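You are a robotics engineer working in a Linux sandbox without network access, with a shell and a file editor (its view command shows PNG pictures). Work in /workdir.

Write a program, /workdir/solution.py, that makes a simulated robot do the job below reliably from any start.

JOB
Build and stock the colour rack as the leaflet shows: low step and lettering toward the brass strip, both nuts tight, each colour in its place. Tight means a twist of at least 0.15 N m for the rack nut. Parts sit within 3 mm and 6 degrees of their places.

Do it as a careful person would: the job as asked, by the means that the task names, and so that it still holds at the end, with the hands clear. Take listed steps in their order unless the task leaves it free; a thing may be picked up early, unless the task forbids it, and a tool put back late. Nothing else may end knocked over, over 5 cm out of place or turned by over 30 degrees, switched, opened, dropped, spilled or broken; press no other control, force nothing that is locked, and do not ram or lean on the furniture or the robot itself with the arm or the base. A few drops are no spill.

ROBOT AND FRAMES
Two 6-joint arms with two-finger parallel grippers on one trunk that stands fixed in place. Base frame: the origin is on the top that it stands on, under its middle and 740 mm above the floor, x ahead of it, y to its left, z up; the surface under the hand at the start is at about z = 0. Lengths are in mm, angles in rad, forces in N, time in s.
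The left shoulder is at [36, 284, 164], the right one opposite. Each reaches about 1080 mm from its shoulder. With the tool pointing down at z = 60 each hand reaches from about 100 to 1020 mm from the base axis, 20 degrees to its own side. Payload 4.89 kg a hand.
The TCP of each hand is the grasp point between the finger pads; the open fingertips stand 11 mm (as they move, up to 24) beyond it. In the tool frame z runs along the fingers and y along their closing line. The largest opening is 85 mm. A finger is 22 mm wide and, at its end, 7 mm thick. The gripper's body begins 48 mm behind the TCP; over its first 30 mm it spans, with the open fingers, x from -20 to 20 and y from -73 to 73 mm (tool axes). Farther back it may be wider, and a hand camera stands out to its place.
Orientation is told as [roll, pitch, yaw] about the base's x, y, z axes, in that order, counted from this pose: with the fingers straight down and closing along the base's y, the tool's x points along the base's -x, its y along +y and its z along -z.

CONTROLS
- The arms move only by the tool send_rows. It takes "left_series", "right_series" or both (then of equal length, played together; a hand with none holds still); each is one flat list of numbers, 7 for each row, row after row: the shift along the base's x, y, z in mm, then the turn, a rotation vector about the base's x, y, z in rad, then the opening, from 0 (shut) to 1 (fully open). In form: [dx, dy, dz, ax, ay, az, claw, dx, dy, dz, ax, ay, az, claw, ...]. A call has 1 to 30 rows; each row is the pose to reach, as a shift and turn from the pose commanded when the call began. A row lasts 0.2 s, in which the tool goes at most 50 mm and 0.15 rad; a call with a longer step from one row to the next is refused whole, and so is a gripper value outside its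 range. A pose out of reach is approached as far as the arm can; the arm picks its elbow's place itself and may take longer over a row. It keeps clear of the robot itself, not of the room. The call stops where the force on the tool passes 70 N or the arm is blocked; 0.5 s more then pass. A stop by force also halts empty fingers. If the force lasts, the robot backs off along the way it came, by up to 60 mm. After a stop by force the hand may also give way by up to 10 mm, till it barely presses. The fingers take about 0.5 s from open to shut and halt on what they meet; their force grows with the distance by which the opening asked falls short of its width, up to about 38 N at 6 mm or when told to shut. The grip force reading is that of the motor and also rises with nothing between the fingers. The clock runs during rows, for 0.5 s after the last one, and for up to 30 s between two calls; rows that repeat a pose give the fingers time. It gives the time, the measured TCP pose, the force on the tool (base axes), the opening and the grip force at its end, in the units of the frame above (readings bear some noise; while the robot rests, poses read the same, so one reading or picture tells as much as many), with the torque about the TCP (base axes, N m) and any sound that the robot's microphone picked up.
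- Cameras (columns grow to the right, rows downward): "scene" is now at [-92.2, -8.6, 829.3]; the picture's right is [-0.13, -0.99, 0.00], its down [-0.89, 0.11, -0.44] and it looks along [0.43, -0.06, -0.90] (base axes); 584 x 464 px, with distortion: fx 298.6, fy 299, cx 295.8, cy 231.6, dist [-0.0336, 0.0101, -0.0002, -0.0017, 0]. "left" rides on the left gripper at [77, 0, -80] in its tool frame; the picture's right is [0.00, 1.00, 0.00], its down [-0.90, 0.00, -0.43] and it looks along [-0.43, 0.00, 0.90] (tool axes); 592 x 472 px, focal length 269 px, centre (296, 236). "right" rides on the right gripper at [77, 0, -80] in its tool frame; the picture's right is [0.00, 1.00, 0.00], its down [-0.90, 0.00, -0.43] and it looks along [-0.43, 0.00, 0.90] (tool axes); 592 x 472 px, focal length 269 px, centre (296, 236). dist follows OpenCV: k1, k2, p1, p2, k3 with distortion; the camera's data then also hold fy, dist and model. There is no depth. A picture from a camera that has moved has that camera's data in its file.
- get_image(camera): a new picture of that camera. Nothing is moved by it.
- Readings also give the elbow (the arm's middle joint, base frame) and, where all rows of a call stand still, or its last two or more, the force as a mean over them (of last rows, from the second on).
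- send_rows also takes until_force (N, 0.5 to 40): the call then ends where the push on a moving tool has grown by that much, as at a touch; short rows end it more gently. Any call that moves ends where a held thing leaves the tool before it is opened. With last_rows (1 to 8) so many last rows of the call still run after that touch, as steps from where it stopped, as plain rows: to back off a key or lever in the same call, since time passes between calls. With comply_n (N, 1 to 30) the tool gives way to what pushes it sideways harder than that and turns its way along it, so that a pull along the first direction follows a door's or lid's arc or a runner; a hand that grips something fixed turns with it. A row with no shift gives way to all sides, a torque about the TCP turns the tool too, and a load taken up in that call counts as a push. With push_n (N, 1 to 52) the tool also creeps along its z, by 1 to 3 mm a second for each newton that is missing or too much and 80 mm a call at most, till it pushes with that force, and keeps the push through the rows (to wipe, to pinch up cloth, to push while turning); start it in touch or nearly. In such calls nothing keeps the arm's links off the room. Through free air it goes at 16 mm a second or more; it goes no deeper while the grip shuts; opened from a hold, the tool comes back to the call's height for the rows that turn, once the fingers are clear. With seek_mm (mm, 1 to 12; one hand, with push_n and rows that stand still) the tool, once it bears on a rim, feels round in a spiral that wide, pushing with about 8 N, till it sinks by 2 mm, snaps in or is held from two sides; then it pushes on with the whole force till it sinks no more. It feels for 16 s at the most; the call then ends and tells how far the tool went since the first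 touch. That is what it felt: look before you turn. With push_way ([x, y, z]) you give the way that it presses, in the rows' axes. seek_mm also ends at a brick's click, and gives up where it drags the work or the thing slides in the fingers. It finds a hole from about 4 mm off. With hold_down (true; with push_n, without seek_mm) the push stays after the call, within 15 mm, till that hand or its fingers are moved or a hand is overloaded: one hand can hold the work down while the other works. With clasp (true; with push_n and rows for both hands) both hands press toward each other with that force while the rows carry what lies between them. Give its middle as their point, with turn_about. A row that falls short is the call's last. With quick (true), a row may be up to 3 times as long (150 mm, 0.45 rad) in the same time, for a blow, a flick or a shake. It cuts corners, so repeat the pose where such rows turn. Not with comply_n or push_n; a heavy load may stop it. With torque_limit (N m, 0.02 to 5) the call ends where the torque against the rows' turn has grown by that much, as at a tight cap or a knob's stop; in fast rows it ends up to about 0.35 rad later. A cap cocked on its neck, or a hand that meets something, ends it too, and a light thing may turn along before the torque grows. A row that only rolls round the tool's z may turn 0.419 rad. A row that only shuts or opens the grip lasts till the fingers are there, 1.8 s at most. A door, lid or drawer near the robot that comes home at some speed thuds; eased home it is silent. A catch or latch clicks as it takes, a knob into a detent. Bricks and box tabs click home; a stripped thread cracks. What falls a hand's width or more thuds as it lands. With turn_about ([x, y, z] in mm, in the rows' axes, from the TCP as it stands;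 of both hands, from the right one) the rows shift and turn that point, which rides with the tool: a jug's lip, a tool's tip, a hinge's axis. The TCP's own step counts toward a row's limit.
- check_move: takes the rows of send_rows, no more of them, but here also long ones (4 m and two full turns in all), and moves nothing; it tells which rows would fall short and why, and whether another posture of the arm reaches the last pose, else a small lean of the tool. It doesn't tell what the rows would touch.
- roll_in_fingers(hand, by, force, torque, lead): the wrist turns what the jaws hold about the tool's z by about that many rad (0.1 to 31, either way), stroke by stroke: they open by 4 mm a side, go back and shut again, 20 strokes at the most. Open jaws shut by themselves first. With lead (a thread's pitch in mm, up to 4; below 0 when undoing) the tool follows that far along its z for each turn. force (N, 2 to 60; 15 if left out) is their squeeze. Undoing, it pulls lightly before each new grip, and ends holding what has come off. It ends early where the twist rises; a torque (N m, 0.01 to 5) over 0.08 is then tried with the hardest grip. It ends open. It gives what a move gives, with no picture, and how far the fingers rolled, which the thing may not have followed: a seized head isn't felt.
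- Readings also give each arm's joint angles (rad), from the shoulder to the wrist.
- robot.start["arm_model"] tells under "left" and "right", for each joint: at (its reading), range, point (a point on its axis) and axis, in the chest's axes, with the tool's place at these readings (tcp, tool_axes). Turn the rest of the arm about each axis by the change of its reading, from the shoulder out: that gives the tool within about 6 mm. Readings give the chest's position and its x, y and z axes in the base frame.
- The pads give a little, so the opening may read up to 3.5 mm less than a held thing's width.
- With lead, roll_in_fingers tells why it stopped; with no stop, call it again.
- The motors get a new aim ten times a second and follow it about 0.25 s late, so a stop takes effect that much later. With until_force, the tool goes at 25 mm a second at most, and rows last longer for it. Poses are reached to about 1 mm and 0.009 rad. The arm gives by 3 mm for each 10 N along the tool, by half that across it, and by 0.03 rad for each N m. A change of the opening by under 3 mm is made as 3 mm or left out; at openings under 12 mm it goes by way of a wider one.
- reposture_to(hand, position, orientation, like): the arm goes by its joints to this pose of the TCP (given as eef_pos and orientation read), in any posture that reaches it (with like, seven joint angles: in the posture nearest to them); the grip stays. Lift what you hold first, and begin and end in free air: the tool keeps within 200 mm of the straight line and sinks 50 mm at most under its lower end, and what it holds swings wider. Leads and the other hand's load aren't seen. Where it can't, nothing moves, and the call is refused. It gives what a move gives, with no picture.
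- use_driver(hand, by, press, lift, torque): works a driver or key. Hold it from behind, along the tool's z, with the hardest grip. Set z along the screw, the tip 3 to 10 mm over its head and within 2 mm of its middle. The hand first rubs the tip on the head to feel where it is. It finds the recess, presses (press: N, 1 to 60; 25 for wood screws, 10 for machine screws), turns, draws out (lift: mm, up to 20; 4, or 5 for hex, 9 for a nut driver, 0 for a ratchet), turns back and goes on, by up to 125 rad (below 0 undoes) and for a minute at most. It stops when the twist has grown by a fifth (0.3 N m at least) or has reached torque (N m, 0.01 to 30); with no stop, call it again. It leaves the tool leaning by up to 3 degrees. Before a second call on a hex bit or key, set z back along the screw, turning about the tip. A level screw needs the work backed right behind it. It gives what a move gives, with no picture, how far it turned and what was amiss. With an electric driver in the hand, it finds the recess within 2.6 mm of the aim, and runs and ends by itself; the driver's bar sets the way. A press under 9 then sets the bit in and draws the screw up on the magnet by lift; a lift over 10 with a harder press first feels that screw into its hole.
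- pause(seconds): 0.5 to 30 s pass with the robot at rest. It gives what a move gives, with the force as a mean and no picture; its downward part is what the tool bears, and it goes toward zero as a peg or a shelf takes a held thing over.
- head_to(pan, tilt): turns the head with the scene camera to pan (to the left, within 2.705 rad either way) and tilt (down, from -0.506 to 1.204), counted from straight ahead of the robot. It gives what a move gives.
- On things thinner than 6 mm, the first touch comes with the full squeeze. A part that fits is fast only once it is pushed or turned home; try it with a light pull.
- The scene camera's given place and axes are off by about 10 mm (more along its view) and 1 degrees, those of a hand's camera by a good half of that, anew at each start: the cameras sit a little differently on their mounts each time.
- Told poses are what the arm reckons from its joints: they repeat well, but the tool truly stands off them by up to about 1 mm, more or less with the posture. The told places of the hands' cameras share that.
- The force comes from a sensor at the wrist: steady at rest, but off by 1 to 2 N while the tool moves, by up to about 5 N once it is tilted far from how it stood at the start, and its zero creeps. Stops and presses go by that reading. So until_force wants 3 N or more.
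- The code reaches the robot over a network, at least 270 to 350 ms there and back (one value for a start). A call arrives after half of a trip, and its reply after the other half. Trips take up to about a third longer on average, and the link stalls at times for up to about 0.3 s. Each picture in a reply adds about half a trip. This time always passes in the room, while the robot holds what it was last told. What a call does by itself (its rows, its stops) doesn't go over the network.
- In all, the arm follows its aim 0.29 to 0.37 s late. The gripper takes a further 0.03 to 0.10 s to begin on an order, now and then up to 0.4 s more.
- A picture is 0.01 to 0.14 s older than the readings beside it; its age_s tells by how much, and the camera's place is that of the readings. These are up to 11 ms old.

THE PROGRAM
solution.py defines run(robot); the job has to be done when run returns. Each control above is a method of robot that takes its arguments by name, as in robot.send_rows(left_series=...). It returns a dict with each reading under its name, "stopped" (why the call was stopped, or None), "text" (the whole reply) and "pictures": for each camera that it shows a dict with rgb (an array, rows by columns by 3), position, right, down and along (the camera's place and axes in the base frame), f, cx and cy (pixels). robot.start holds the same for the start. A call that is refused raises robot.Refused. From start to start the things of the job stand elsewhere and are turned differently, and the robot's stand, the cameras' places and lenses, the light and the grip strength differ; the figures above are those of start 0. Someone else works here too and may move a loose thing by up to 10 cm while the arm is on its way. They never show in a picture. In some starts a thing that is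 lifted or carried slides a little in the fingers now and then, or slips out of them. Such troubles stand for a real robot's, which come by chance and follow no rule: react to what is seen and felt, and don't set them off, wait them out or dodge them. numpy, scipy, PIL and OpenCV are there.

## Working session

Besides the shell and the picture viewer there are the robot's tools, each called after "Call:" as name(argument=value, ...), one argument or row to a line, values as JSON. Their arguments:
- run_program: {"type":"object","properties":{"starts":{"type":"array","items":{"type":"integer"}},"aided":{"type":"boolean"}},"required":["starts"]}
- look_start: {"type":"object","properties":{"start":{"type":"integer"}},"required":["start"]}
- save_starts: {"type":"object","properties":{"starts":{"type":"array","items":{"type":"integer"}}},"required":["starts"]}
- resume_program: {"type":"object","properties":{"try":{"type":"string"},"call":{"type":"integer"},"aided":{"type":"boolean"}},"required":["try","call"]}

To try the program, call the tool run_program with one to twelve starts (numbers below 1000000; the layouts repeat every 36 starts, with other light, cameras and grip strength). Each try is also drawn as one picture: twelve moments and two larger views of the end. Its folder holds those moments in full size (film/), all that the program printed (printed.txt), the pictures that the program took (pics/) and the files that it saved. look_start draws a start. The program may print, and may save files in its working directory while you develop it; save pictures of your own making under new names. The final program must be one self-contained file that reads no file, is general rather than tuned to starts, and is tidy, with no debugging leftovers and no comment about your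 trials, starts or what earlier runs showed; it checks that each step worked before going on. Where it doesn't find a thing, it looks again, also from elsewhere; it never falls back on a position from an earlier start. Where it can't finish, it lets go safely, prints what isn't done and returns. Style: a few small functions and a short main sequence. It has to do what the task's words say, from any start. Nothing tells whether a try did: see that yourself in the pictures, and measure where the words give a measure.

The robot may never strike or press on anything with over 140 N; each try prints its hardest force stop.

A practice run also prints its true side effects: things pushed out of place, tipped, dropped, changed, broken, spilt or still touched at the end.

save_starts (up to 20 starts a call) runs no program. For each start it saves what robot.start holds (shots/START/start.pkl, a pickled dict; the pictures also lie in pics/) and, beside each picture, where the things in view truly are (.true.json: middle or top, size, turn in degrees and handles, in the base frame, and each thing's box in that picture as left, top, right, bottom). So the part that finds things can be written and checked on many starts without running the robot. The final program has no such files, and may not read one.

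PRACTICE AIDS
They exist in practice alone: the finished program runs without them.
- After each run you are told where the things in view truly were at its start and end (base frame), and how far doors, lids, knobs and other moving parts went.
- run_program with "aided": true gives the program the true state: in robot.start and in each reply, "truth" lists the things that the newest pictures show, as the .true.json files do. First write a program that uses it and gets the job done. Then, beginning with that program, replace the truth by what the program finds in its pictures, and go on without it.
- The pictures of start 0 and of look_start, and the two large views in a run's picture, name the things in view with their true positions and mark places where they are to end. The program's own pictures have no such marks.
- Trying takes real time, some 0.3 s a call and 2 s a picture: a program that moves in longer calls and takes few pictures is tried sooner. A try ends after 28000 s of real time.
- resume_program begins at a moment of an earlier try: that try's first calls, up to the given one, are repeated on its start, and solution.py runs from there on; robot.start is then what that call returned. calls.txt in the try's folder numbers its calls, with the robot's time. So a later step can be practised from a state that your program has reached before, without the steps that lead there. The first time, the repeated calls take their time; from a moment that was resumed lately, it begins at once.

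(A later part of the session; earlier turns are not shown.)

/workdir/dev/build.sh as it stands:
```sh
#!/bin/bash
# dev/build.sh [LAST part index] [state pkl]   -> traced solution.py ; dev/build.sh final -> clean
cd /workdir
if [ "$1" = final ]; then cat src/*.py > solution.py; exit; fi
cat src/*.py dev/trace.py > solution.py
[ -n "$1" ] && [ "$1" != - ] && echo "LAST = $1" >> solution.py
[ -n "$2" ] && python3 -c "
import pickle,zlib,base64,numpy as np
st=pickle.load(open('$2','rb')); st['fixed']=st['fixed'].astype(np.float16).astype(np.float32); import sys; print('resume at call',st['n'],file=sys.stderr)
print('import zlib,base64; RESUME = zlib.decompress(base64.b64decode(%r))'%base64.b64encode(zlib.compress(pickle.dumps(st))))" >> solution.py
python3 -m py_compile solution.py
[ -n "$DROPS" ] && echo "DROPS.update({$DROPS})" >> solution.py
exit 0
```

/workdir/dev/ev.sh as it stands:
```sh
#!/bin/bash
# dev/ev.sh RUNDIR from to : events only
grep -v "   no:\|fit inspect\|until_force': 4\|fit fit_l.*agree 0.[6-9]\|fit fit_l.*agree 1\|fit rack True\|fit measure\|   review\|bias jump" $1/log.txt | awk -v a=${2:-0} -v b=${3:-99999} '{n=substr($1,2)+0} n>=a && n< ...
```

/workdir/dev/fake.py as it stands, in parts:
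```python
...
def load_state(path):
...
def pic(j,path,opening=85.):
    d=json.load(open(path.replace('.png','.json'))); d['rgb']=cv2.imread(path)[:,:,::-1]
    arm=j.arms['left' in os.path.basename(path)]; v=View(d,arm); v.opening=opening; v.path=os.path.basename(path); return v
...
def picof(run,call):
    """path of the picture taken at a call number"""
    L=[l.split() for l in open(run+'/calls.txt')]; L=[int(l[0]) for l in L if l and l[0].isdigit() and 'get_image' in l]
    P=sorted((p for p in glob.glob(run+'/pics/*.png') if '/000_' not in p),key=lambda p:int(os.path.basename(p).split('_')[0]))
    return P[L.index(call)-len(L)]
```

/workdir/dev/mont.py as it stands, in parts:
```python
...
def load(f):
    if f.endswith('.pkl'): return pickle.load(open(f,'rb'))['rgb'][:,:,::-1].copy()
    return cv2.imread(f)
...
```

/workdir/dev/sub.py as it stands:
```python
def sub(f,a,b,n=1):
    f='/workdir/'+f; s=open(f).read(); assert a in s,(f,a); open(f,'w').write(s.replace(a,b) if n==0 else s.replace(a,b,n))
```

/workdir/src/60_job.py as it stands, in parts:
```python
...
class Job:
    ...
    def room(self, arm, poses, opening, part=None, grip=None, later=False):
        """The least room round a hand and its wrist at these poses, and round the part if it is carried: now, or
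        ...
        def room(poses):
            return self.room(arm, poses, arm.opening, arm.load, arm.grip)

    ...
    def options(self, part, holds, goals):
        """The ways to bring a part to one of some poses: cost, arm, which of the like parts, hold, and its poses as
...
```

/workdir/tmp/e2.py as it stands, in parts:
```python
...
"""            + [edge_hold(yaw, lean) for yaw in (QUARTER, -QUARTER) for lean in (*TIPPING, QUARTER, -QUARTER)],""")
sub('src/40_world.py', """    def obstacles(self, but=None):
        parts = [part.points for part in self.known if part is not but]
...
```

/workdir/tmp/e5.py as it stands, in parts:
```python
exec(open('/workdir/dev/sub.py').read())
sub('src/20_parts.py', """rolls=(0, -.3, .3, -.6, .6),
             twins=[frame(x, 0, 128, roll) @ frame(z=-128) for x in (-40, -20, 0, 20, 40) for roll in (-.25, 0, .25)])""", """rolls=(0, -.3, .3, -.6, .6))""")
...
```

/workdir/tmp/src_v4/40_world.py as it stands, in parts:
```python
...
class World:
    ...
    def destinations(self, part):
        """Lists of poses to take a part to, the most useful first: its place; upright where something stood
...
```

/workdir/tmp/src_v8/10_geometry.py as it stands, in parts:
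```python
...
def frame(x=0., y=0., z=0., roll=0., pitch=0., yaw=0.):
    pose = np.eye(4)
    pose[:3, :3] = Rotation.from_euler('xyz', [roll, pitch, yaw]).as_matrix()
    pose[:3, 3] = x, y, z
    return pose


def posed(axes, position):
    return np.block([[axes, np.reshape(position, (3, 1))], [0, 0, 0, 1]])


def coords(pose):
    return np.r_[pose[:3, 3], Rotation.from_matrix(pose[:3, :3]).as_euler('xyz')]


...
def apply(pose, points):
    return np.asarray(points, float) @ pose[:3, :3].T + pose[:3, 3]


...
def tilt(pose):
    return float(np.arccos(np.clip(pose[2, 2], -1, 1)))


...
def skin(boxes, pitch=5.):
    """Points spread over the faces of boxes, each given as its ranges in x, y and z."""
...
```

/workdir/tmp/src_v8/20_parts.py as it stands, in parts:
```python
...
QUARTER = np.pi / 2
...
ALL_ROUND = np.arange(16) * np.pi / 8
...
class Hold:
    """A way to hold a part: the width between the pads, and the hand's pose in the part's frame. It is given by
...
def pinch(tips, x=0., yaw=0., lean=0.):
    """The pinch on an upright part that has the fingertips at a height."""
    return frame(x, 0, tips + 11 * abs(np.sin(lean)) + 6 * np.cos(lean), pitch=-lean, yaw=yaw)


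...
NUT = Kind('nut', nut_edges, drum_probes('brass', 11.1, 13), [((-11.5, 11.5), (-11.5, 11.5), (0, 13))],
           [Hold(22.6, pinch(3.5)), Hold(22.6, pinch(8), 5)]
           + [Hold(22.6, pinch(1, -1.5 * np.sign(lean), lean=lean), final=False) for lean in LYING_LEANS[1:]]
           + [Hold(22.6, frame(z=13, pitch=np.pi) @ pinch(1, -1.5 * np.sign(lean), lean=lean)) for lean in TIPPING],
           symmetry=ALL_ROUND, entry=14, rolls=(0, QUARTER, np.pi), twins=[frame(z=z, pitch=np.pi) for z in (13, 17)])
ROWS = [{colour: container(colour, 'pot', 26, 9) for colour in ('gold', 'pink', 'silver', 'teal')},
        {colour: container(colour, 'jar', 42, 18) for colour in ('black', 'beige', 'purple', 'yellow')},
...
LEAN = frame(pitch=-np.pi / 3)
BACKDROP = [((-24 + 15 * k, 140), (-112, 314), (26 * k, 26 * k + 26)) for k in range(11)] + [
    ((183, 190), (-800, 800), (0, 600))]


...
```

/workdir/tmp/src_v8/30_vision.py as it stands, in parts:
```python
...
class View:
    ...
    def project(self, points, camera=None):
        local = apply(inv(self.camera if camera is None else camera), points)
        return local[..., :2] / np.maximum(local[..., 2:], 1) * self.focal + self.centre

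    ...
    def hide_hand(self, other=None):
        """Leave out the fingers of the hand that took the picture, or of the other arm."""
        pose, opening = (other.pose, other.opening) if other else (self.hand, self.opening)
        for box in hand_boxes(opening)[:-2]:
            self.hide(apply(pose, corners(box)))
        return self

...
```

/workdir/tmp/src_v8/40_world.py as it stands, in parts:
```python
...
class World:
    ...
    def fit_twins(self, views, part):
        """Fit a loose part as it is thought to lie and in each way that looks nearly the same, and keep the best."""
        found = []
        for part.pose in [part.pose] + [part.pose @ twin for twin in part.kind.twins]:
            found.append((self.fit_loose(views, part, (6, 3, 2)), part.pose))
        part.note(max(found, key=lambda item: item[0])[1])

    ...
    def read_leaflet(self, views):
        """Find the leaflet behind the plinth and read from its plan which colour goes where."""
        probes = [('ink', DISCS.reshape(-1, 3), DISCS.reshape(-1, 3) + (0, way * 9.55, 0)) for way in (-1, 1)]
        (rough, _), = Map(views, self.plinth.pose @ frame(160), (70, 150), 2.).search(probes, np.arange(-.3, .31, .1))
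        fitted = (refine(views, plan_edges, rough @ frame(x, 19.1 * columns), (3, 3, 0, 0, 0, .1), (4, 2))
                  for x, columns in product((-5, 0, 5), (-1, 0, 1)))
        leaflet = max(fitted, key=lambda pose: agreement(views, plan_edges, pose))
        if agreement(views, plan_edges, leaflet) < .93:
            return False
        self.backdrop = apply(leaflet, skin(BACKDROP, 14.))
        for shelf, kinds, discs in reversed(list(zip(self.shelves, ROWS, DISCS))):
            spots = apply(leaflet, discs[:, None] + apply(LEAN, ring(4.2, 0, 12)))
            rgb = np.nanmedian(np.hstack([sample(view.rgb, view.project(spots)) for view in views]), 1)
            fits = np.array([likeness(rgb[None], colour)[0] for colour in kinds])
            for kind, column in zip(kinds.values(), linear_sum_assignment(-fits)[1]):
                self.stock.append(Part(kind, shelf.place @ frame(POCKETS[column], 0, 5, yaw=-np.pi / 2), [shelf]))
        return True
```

```bash
cd /workdir && cat > tmp/t30.py <<'E'
exec(open('dev/fake.py').read())
from PIL import Image, ImageDraw
def leaflet_of(path):
    st=pickle.load(open(path,'rb')); A=skin(BACKDROP0,14.); B=st['fixed']
    ca,cb=A.mean(0),B.mean(0); U,S,Vt=np.linalg.svd((B-cb).T@(A-ca)); R=U@Vt
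    return posed(R,cb-R@ca)
BACKDROP0=[((-24 + 15 * k, 140), (-112, 314), (26 * k, 26 * k + 26)) for k in range(11)] + [((183, 190), (-800, 800), (0, 600))]
if __name__=='__main__':
    run='runs/058_start42'; j=load_state(run+'/state06.pkl'); L=leaflet_of(run+'/state06.pkl'); print(coords(L))
    ims=[]
    for c in (450,453,461,444):
        p=picof(run,c); v=pic(j,p); im=Image.open(p).convert('RGB').resize((592*2,472*2),Image.BICUBIC); d=ImageDraw.Draw(im)
        for y in range(-112,315,8):
            for z,col in ((0,'red'),(266,'blue')):
                q=(v.project(apply(L,[(-24.5+z*.577,y,z)]))[0]+.5)*2; d.ellipse([*(q-1.5),*(q+1.5)],fill=col)
        for z in range(0,267,8):
            for y in (-112,314):
                q=(v.project(apply(L,[(-24.5+z*.577,y,z)]))[0]+.5)*2; d.ellipse([*(q-1.5),*(q+1.5)],fill='green')
        ims.append(np.array(im.rotate(180).resize((888,708),Image.LANCZOS)))
    Image.fromarray(np.vstack([np.hstack(ims[:2]),np.hstack(ims[2:])])).save('tmp/m.png')
E
python3 tmp/t30.py
```

```text
[508.461 -40.087   0.507   0.      0.     -0.001]
```

View /workdir/tmp/m.png

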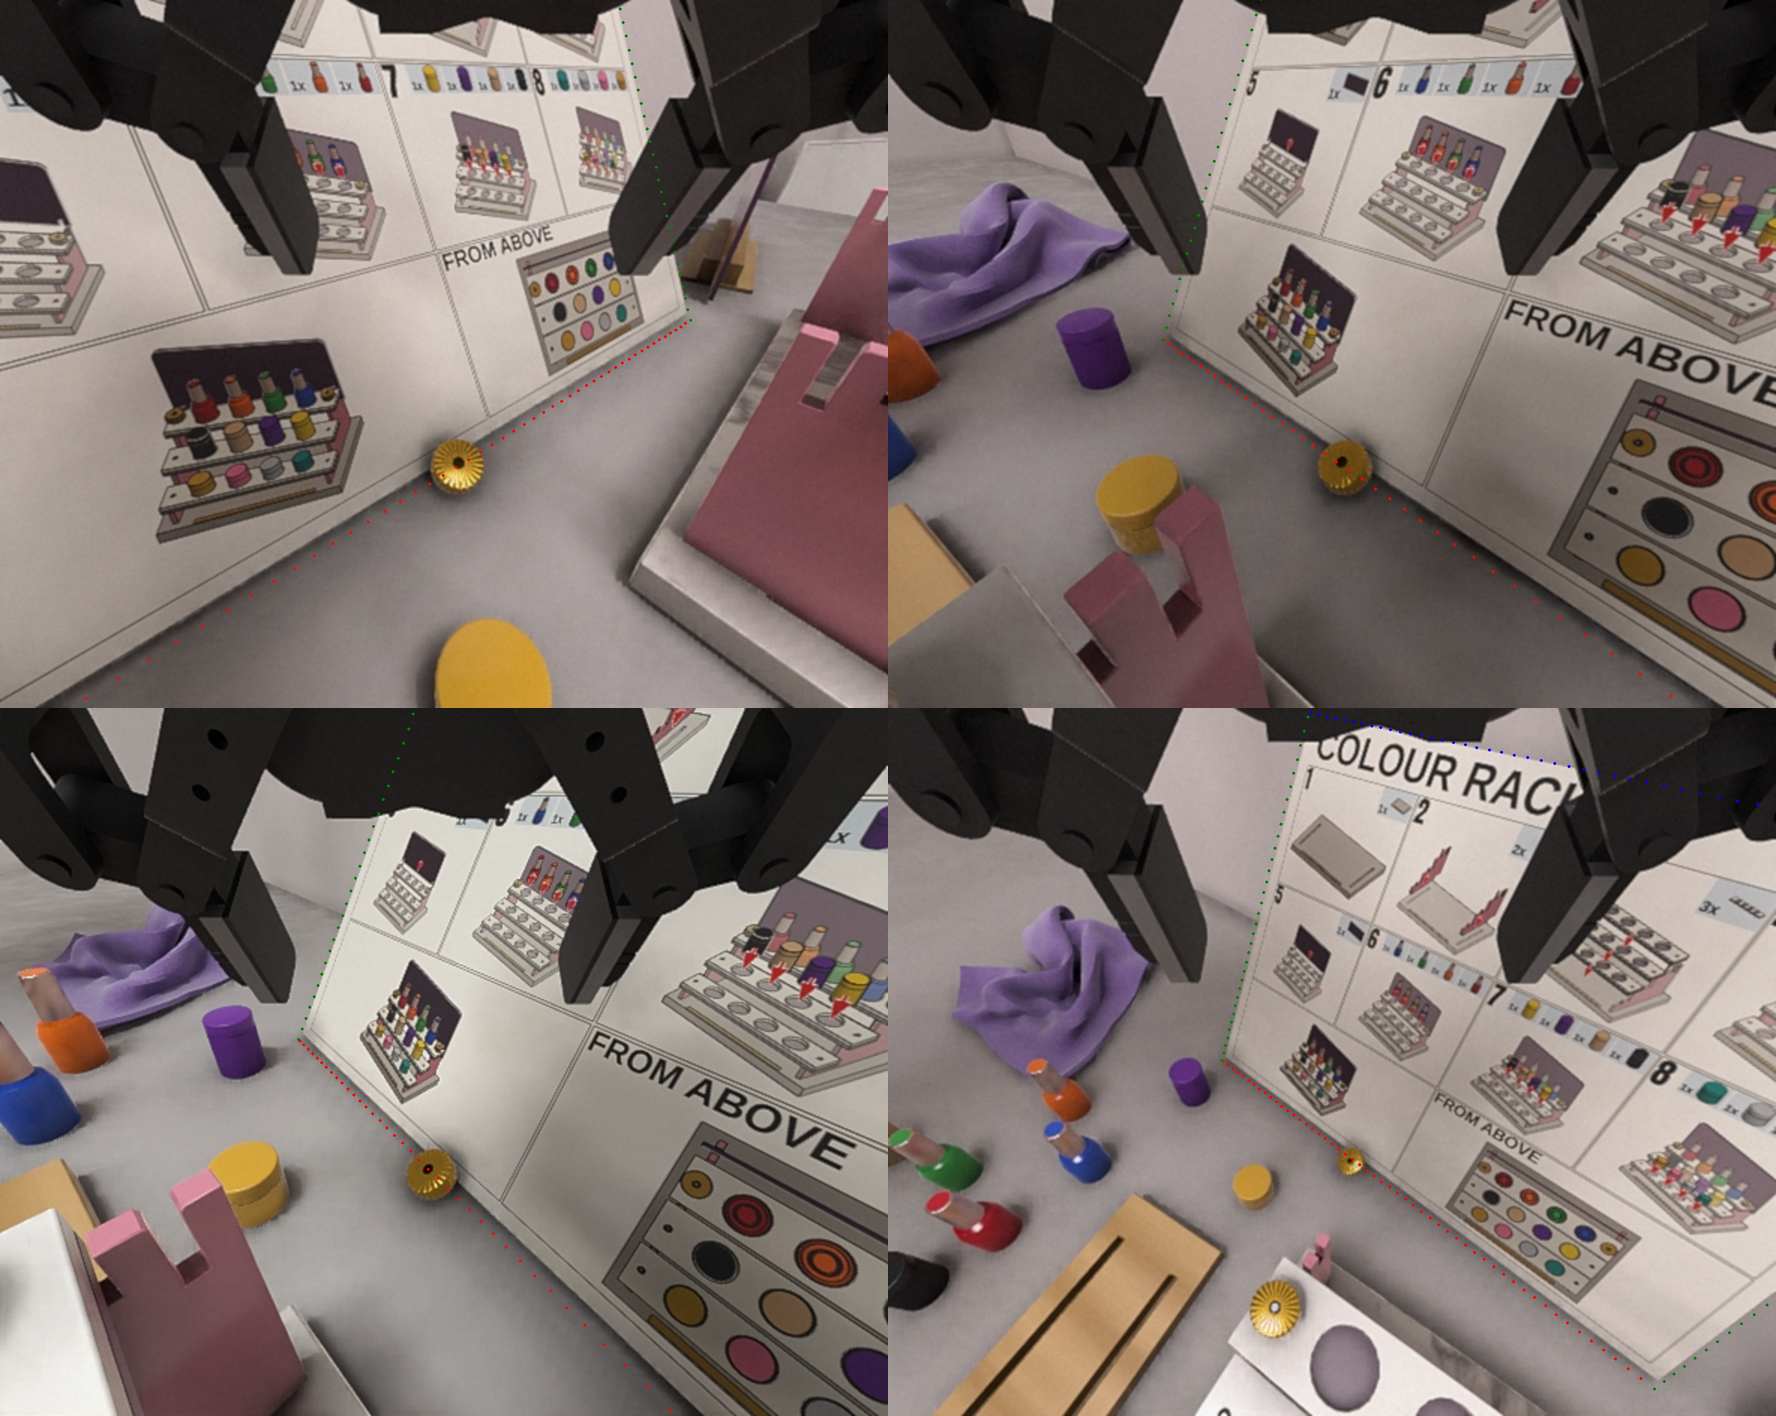

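```bash
cd /workdir && python3 - <<'E'
exec(open('dev/sub.py').read())
sub('src/20_parts.py', """BACKDROP = [((-24 + 15 * k, 140), (-112, 314), (26 * k, 26 * k + 26)) for k in range(11)] + [
    ((183, 190), (-800, 800), (0, 600))]
""", """# Points on the leaflet's face, in the space behind it and on the wall.
BACKDROP = np.vstack([apply(frame(-25) @ LEAN, skin([((0, 310), (-112, 314), (-7, 0))], 7.)),
                      skin([((30 * k + 5, 140), (-112, 314), (52 * k, 52 * k + 52)) for k in range(5)], 14.),
                      skin([((183, 190), (-800, 800), (0, 600))], 14.)])
""")
sub('src/40_world.py', "apply(leaflet, skin(BACKDROP, 14.))", "apply(leaflet, BACKDROP)")
sub('src/20_parts.py', "[Hold(22.6, pinch(3.5)), Hold(22.6, pinch(8), 5)]", "[Hold(22.6, pinch(3.5)), Hold(22.6, pinch(8), 5)] + [Hold(22.6, pinch(7, x), 3, False) for x in (-7, 7)]")
sub('src/20_parts.py', """           symmetry=ALL_ROUND, entry=14, rolls=(0, QUARTER, np.pi), twins=[frame(z=z, pitch=np.pi) for z in (13, 17)])""",
"""           symmetry=ALL_ROUND, entry=14, rolls=(0, QUARTER, np.pi),
           twins=[frame(z=3), frame(z=13, pitch=np.pi), frame(z=17, pitch=np.pi)])""")
E
cat dev/off.py | head -20
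cat > tmp/t31.py <<'E'
__name__='x'; exec(open('tmp/t30.py').read())
run='runs/058_start42'; j=load_state(run+'/state06.pkl'); w=j.world; L=leaflet_of(run+'/state06.pkl'); w.backdrop=apply(L,BACKDROP); print(len(BACKDROP), len(skin(BACKDROP0,14.)))
for a in j.arms: a.aim=a.parking
nut=w.nuts[1]; nut.pose=frame(477.35,92.9,0)
V=[pic(j,picof(run,c)).hide_hand() for c in (450,453,461)]
w.fit_twins(V,nut); print(nut.middle,np.degrees(tilt(nut.pose)))
import time
for holds,goals in j.destinations(nut):
    t=time.time(); O=sorted(j.options(nut,holds,goals),key=lambda o:o[0]); print(len(holds),len(goals),len(O),time.time()-t)
    for c,arm,loose,hold,start,goal in O[:5]: print('  %.1f'%c,arm.name,coords(hold.pose),coords(start@hold.pose),goal[:3,3], j.room(arm,[start@hold.pose],33.6,nut))
E
python3 tmp/t31.py
```

```text
import sys,glob,pickle,time,os
sys.path.insert(0,'/workdir/dev')
for _f in sorted(glob.glob('/workdir/src/*.py')): exec(compile(open(_f).read(),_f,'exec'))
from mont import mont
np.set_printoptions(precision=3,suppress=True,linewidth=160)
class FakeArm:
    def __init__(s,name='left'): s.name=name; s.opening=85; s.frame_error=np.eye(4); s.mount_error=np.eye(4); s.load=None
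def LV(path,arm): return View(pickle.load(open(path,'rb')),arm)
def draw(view,items=(),scale=2,reach=2,crop=None):
    im=np.clip(view.rgb*140,0,255).astype(np.uint8)[:,:,::-1].copy()
    im[view.hidden>0]=im[view.hidden>0]//2+np.uint8([60,0,0])
    im=cv2.resize(im,None,fx=scale,fy=scale,interpolation=cv2.INTER_CUBIC); allp=[]
    for shape,pose in items:
        m=match(view,shape,pose,reach); px=view.project(apply(pose,m[0])); e=misfit(view,m,pose); allp.append(px)
        for p,ok,er in zip(px,m[3],e):
            cv2.circle(im,tuple(np.round(((p+.5)*scale-.5)*16).astype(int)),20,(0,255,0) if ok and abs(er)<1 else (0,0,255),-1,cv2.LINE_AA,4)
    if crop is not None and allp and len(np.vstack(allp)):
        a=np.vstack(allp); lo=np.maximum(a.min(0)-crop,0)*scale; hi=(a.max(0)+crop)*scale
        im=im[int(lo[1]):int(hi[1]),int(lo[0]):int(hi[0])]
    return im[::-1,::-1].copy()
19474 16676
[478.298  92.786   8.949] 21.81577348549405
2 1 12 2.4299333095550537
  7.8 right [ 0.     0.    32.445  0.     0.     0.   ] [469.229  96.058  33.036  -0.152  -0.35    0.073] [ 382.039 -178.794  106.416] 3.099374321954629
  7.9 left [ 0.     0.    32.445  0.     0.     0.   ] [469.229  96.058  33.036  -0.152  -0.35    0.073] [ 382.039 -178.794  106.416] 3.099374321954629
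  8.2 right [ 0.     0.    32.445  0.     0.     0.   ] [469.229  96.058  33.036  -0.152  -0.35    0.073] [ 382.039 -178.794  106.416] 3.099374321954629
  8.3 left [ 0.     0.    32.445  0.     0.     0.   ] [469.229  96.058  33.036  -0.152  -0.35    0.073] [ 382.039 -178.794  106.416] 3.099374321954629
  8.5 right [ 0.     0.    32.445  0.     0.     0.   ] [469.229  96.058  33.036   0.152   0.35   -3.068] [ 382.039 -178.794  106.416] 3.099374321954567
14 2 20 12.114405870437622
  5.3 left [-7.     0.    31.445  0.     0.     0.   ] [463.022  95.451  29.704  -0.152  -0.35    0.073] [454.622 153.235   0.   ] 5.681151978543686
  5.4 left [-7.     0.    31.445  0.     0.     0.   ] [463.022  95.451  29.704  -0.152  -0.35    0.073] [454.622 153.235   0.   ] 5.681151978543686
  5.6 right [-7.     0.    31.445  0.     0.     0.   ] [463.022  95.451  29.704  -0.152  -0.35    0.073] [454.622 153.235   0.   ] 5.681151978543686
  5.7 right [-7.     0.    31.445  0.     0.     0.   ] [463.022  95.451  29.704  -0.152  -0.35    0.073] [454.622 153.235   0.   ] 5.681151978543686
  6.3 right [ 7.     0.    31.445  0.     0.     0.   ] [463.022  95.451  29.704   0.152   0.35   -3.068] [454.622 153.235   0.   ] 5.681151978543686
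14 2 20 12.512811660766602
  5.6 left [-7.     0.    31.445  0.     0.     0.   ] [463.022  95.451  29.704  -0.152  -0.35    0.073] [ 284.886 -338.363    0.   ] 5.681151978543686
  5.8 left [-7.     0.    31.445  0.     0.     0.   ] [463.022  95.451  29.704  -0.152  -0.35    0.073] [ 284.886 -338.363    0.   ] 5.681151978543686
  6.1 right [-7.     0.    31.445  0.     0.     0.   ] [463.022  95.451  29.704  -0.152  -0.35    0.073] [ 284.886 -338.363    0.   ] 5.681151978543686
  6.1 right [-7.     0.    31.445  0.     0.     0.   ] [463.022  95.451  29.704  -0.152  -0.35    0.073] [ 296.189 -409.504    0.   ] 5.681151978543686
  6.7 left [ 7.     0.    31.445  0.     0.     0.   ] [463.022  95.451  29.704   0.152   0.35   -3.068] [ 284.886 -338.363    0.   ] 5.681151978543686
14 12 0 6.311223745346069
14 12 0 6.239727020263672
14 8 0 5.81838846206665
```

```bash
cd /workdir && cat dev/mkstate.py; python3 dev/mkstate.py runs/058_start42/state06.pkl 430 6 454 153 130 tmp/s42.pkl; cat > dev/newback.py <<'E'
__name__='x'; exec(open('/workdir/tmp/t30.py').read())
p=sys.argv[1]; st=pickle.load(open(p,'rb')); st['fixed']=apply(leaflet_of(p),BACKDROP); pickle.dump(st,open(p,'wb'))
E
python3 dev/newback.py tmp/s42.pkl; dev/build.sh 7 tmp/s42.pkl; ls -la solution.py
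```

```text
# dev/mkstate.py STATE CALL PARTINDEX x y z OUT [take-from x y]: state in which that part has just fallen near x y
exec(open('/workdir/dev/off.py').read())
st=pickle.load(open(sys.argv[1],'rb')); st['n']=int(sys.argv[2]); i=int(sys.argv[3]); P=[list(p) for p in st['poses']]
if len(sys.argv)>8:
    k=min((k for k in range(len(P)) if P[k][0]==P[i+1][0] and not P[k][3]),key=lambda k:np.hypot(*(P[k][2][:2,3]-np.array(sys.argv[8:10],float))))
    P[i+1][2],P[k][2]=P[k][2],P[i+1][2]; H=st['homes']; H[i],H[k-1]=H[k-1],H[i]
st['spots']=st.get('spots',[level(h) for h,p in zip(st['homes'][2:],P[3:]) if p[3] and p[0]!='back board'])+[level(P[i+1][2])]*(P[i+1][0] not in('side','back board'))
P[i+1][2]=frame(*map(float,sys.argv[4:7])); st['poses']=P; st['knocked']=[i]
for a in st['arms']: a.pop('aim')
pickle.dump(st,open(sys.argv[7],'wb'))
-rw-r--r-- 1 agent agent 176808 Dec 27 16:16 solution.pyresume at call 430
```

Call:
resume_program(
  try="058_start42",
  call=430,
)

```text
start 42: the program ran to its end; ended at 1441 s after 97 calls; force stops 0; side effects: none; picture: runs/059_start42/film.png
truly, at the start (base frame, mm): marble plinth middle [330.0, -71.0, 9.0], turned -83.0 degrees; stepped side middle [266.0, 175.0, 62.0], turned -80.0 degrees; stepped side middle [275.0, 124.0, 62.0], turned -80.0 degrees; rack shelf middle [324.0, -259.0, 6.0], turned 2.0 degrees; rack shelf middle [286.0, -339.0, 6.0], turned 0.0 degrees; rack shelf middle [297.0, -410.0, 6.0], turned 1.0 degrees; back board middle [524.0, -308.0, 69.0], turned -72.0 degrees; gold glitter pot middle [408.0, 138.0, 13.0], turned -180.0 degrees; pink glitter pot middle [188.0, -1.0, 13.0], turned -25.0 degrees; silver glitter pot middle [150.0, -190.0, 13.0], turned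 -127.0 degrees; teal glitter pot middle [123.0, -97.0, 13.0], turned 115.0 degrees; black powder jar middle [206.0, 271.0, 21.0], turned -4.0 degrees; purple powder jar middle [439.0, 258.0, 21.0], turned 178.0 degrees; yellow powder jar middle [-9.0, 122.0, 21.0], turned -16.0 degrees; red lacquer bottle middle [258.0, 269.0, 34.0], turned -55.0 degrees; orange lacquer bottle middle [354.0, 333.0, 34.0], turned 3.0 degrees
truly, at the end (base frame, mm): marble plinth middle [330.0, -71.0, 9.0], turned -83.0 degrees; stepped side middle [346.0, -184.0, 64.0], turned -83.0 degrees; stepped side middle [319.0, 42.0, 64.0], turned -83.0 degrees; rack shelf middle [276.0, -78.0, 44.0], turned -83.0 degrees; rack shelf middle [323.0, -72.0, 72.0], turned -83.0 degrees; rack shelf middle [370.0, -66.0, 99.0], turned 97.0 degrees; back board middle [403.0, -62.0, 139.0], turned -83.0 degrees; gold glitter pot middle [408.0, 138.0, 13.0], turned -180.0 degrees; pink glitter pot middle [188.0, -1.0, 13.0], turned -25.0 degrees; silver glitter pot middle [150.0, -190.0, 13.0], turned -127.0 degrees; teal glitter pot middle [123.0, -97.0, 13.0], turned 115.0 degrees; black powder jar middle [206.0, 271.0, 21.0], turned -4.0 degrees; beige powder jar middle [229.0, 413.0, 21.0], turned -62.0 degrees; purple powder jar middle [439.0, 258.0, 21.0], turned 178.0 degrees; yellow powder jar middle [-9.0, 122.0, 21.0], turned -16.0 degrees; red lacquer bottle middle [258.0, 269.0, 34.0], turned -55.0 degrees
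Stopped: dev stop.
Not in the rack: red bottle, orange bottle, green bottle, blue bottle, black jar, beige jar, purple jar, yellow jar, gold pot, pink pot, silver pot, teal pot
```

```bash
cd /workdir; W=190 dev/ev.sh runs/059_start42 430 520
```

```text
[430 0s] ==== part 6 nut
[444 1065s] find nut True (array([477.85, 92.67, 6.5 ]), 'tilt 0.00')
[453 1081s] fit fit_loose nut left agree 0.42 [-0.13 1.28 0. ] [0. 0. 0.]
[457 1098s] LOOKED nut [478.45 92.6 8.75] tilt 25 truth None
[462 1117s] plan right hand [468.54 97.08 32.3 -0.17 -0.4 0. ] w 22.6 goal [ 382.04 -178.79 138.86 0. 0. 0.12]
[469 1128s] picked, opening 22.8 F [0.5, 0.3, 0.7]
[475 1137s] fit fit_held nut right agree 1.00 [-0.03 -0.04 0.44] [0. 0. 0.]
[477 1143s] lower: True calls 2 [ 0.6 -0.47 2.76] F [0.0, 0.6, 1.0]
[479 1214s] roll_in_fingers  z 138.6 F [0.5, 0.1, -0.3] open 34.4 {'fingers rolled': 18.151, 'strokes': 7} fingers rolled: 18.151 | strokes: 7
[480 1281s] roll_in_fingers  z 136.3 F [-0.3, 0.8, -0.2] open 34.4 {'fingers rolled': 15.708, 'strokes': 6} fingers rolled: 15.708 | strokes: 6
[482 1322s] roll_in_fingers  z 136.1 F [-0.1, 0.0, 0.1] open 34.4 the twist at the wrist rose to the torque asked for {'fingers rolled': 3.91, 'strokes': 4} fingers rolled: 3.91 | strokes: 4
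[484 1332s] roll_in_fingers  z 138.6 F [0.1, 0.9, 0.2] open 34.8 {'fingers rolled': 1.501, 'strokes': 2} fingers rolled: 1.501 | strokes: 2
[487 1336s] seated [ 0.17 -1.27 -0. 0. 0. 0. ]
[487 1336s] ==== part 7 back board
[490 1341s] plan right hand [ 524.35 -308.91 123.63 0.02 0. -1.25] w 4 goal [401.28 -61.77 194.35 0. 0. -1.45]
[496 1353s] picked, opening 4.0 F [-0.3, 0.8, -0.3]
[508 1399s] fit fit_held back board left agree 0.78 [0.58 0. 1.86] [0. 3. 0.]
[518 1418s] lower: True calls 2 [ 0.57 -0.36 1.72] F [0.1, 0.2, -1.0]
```

```bash
cd /workdir && cp -r src tmp/src_v9 && DROPS="5:9,6:9,8:9,9:9,10:9,11:9,12:9,13:9,14:9,15:9,16:9,17:9,18:9,19:9" dev/build.sh - && tail -2 solution.py
```

```text
    _run(robot)
DROPS.update({5:9,6:9,8:9,9:9,10:9,11:9,12:9,13:9,14:9,15:9,16:9,17:9,18:9,19:9})
```

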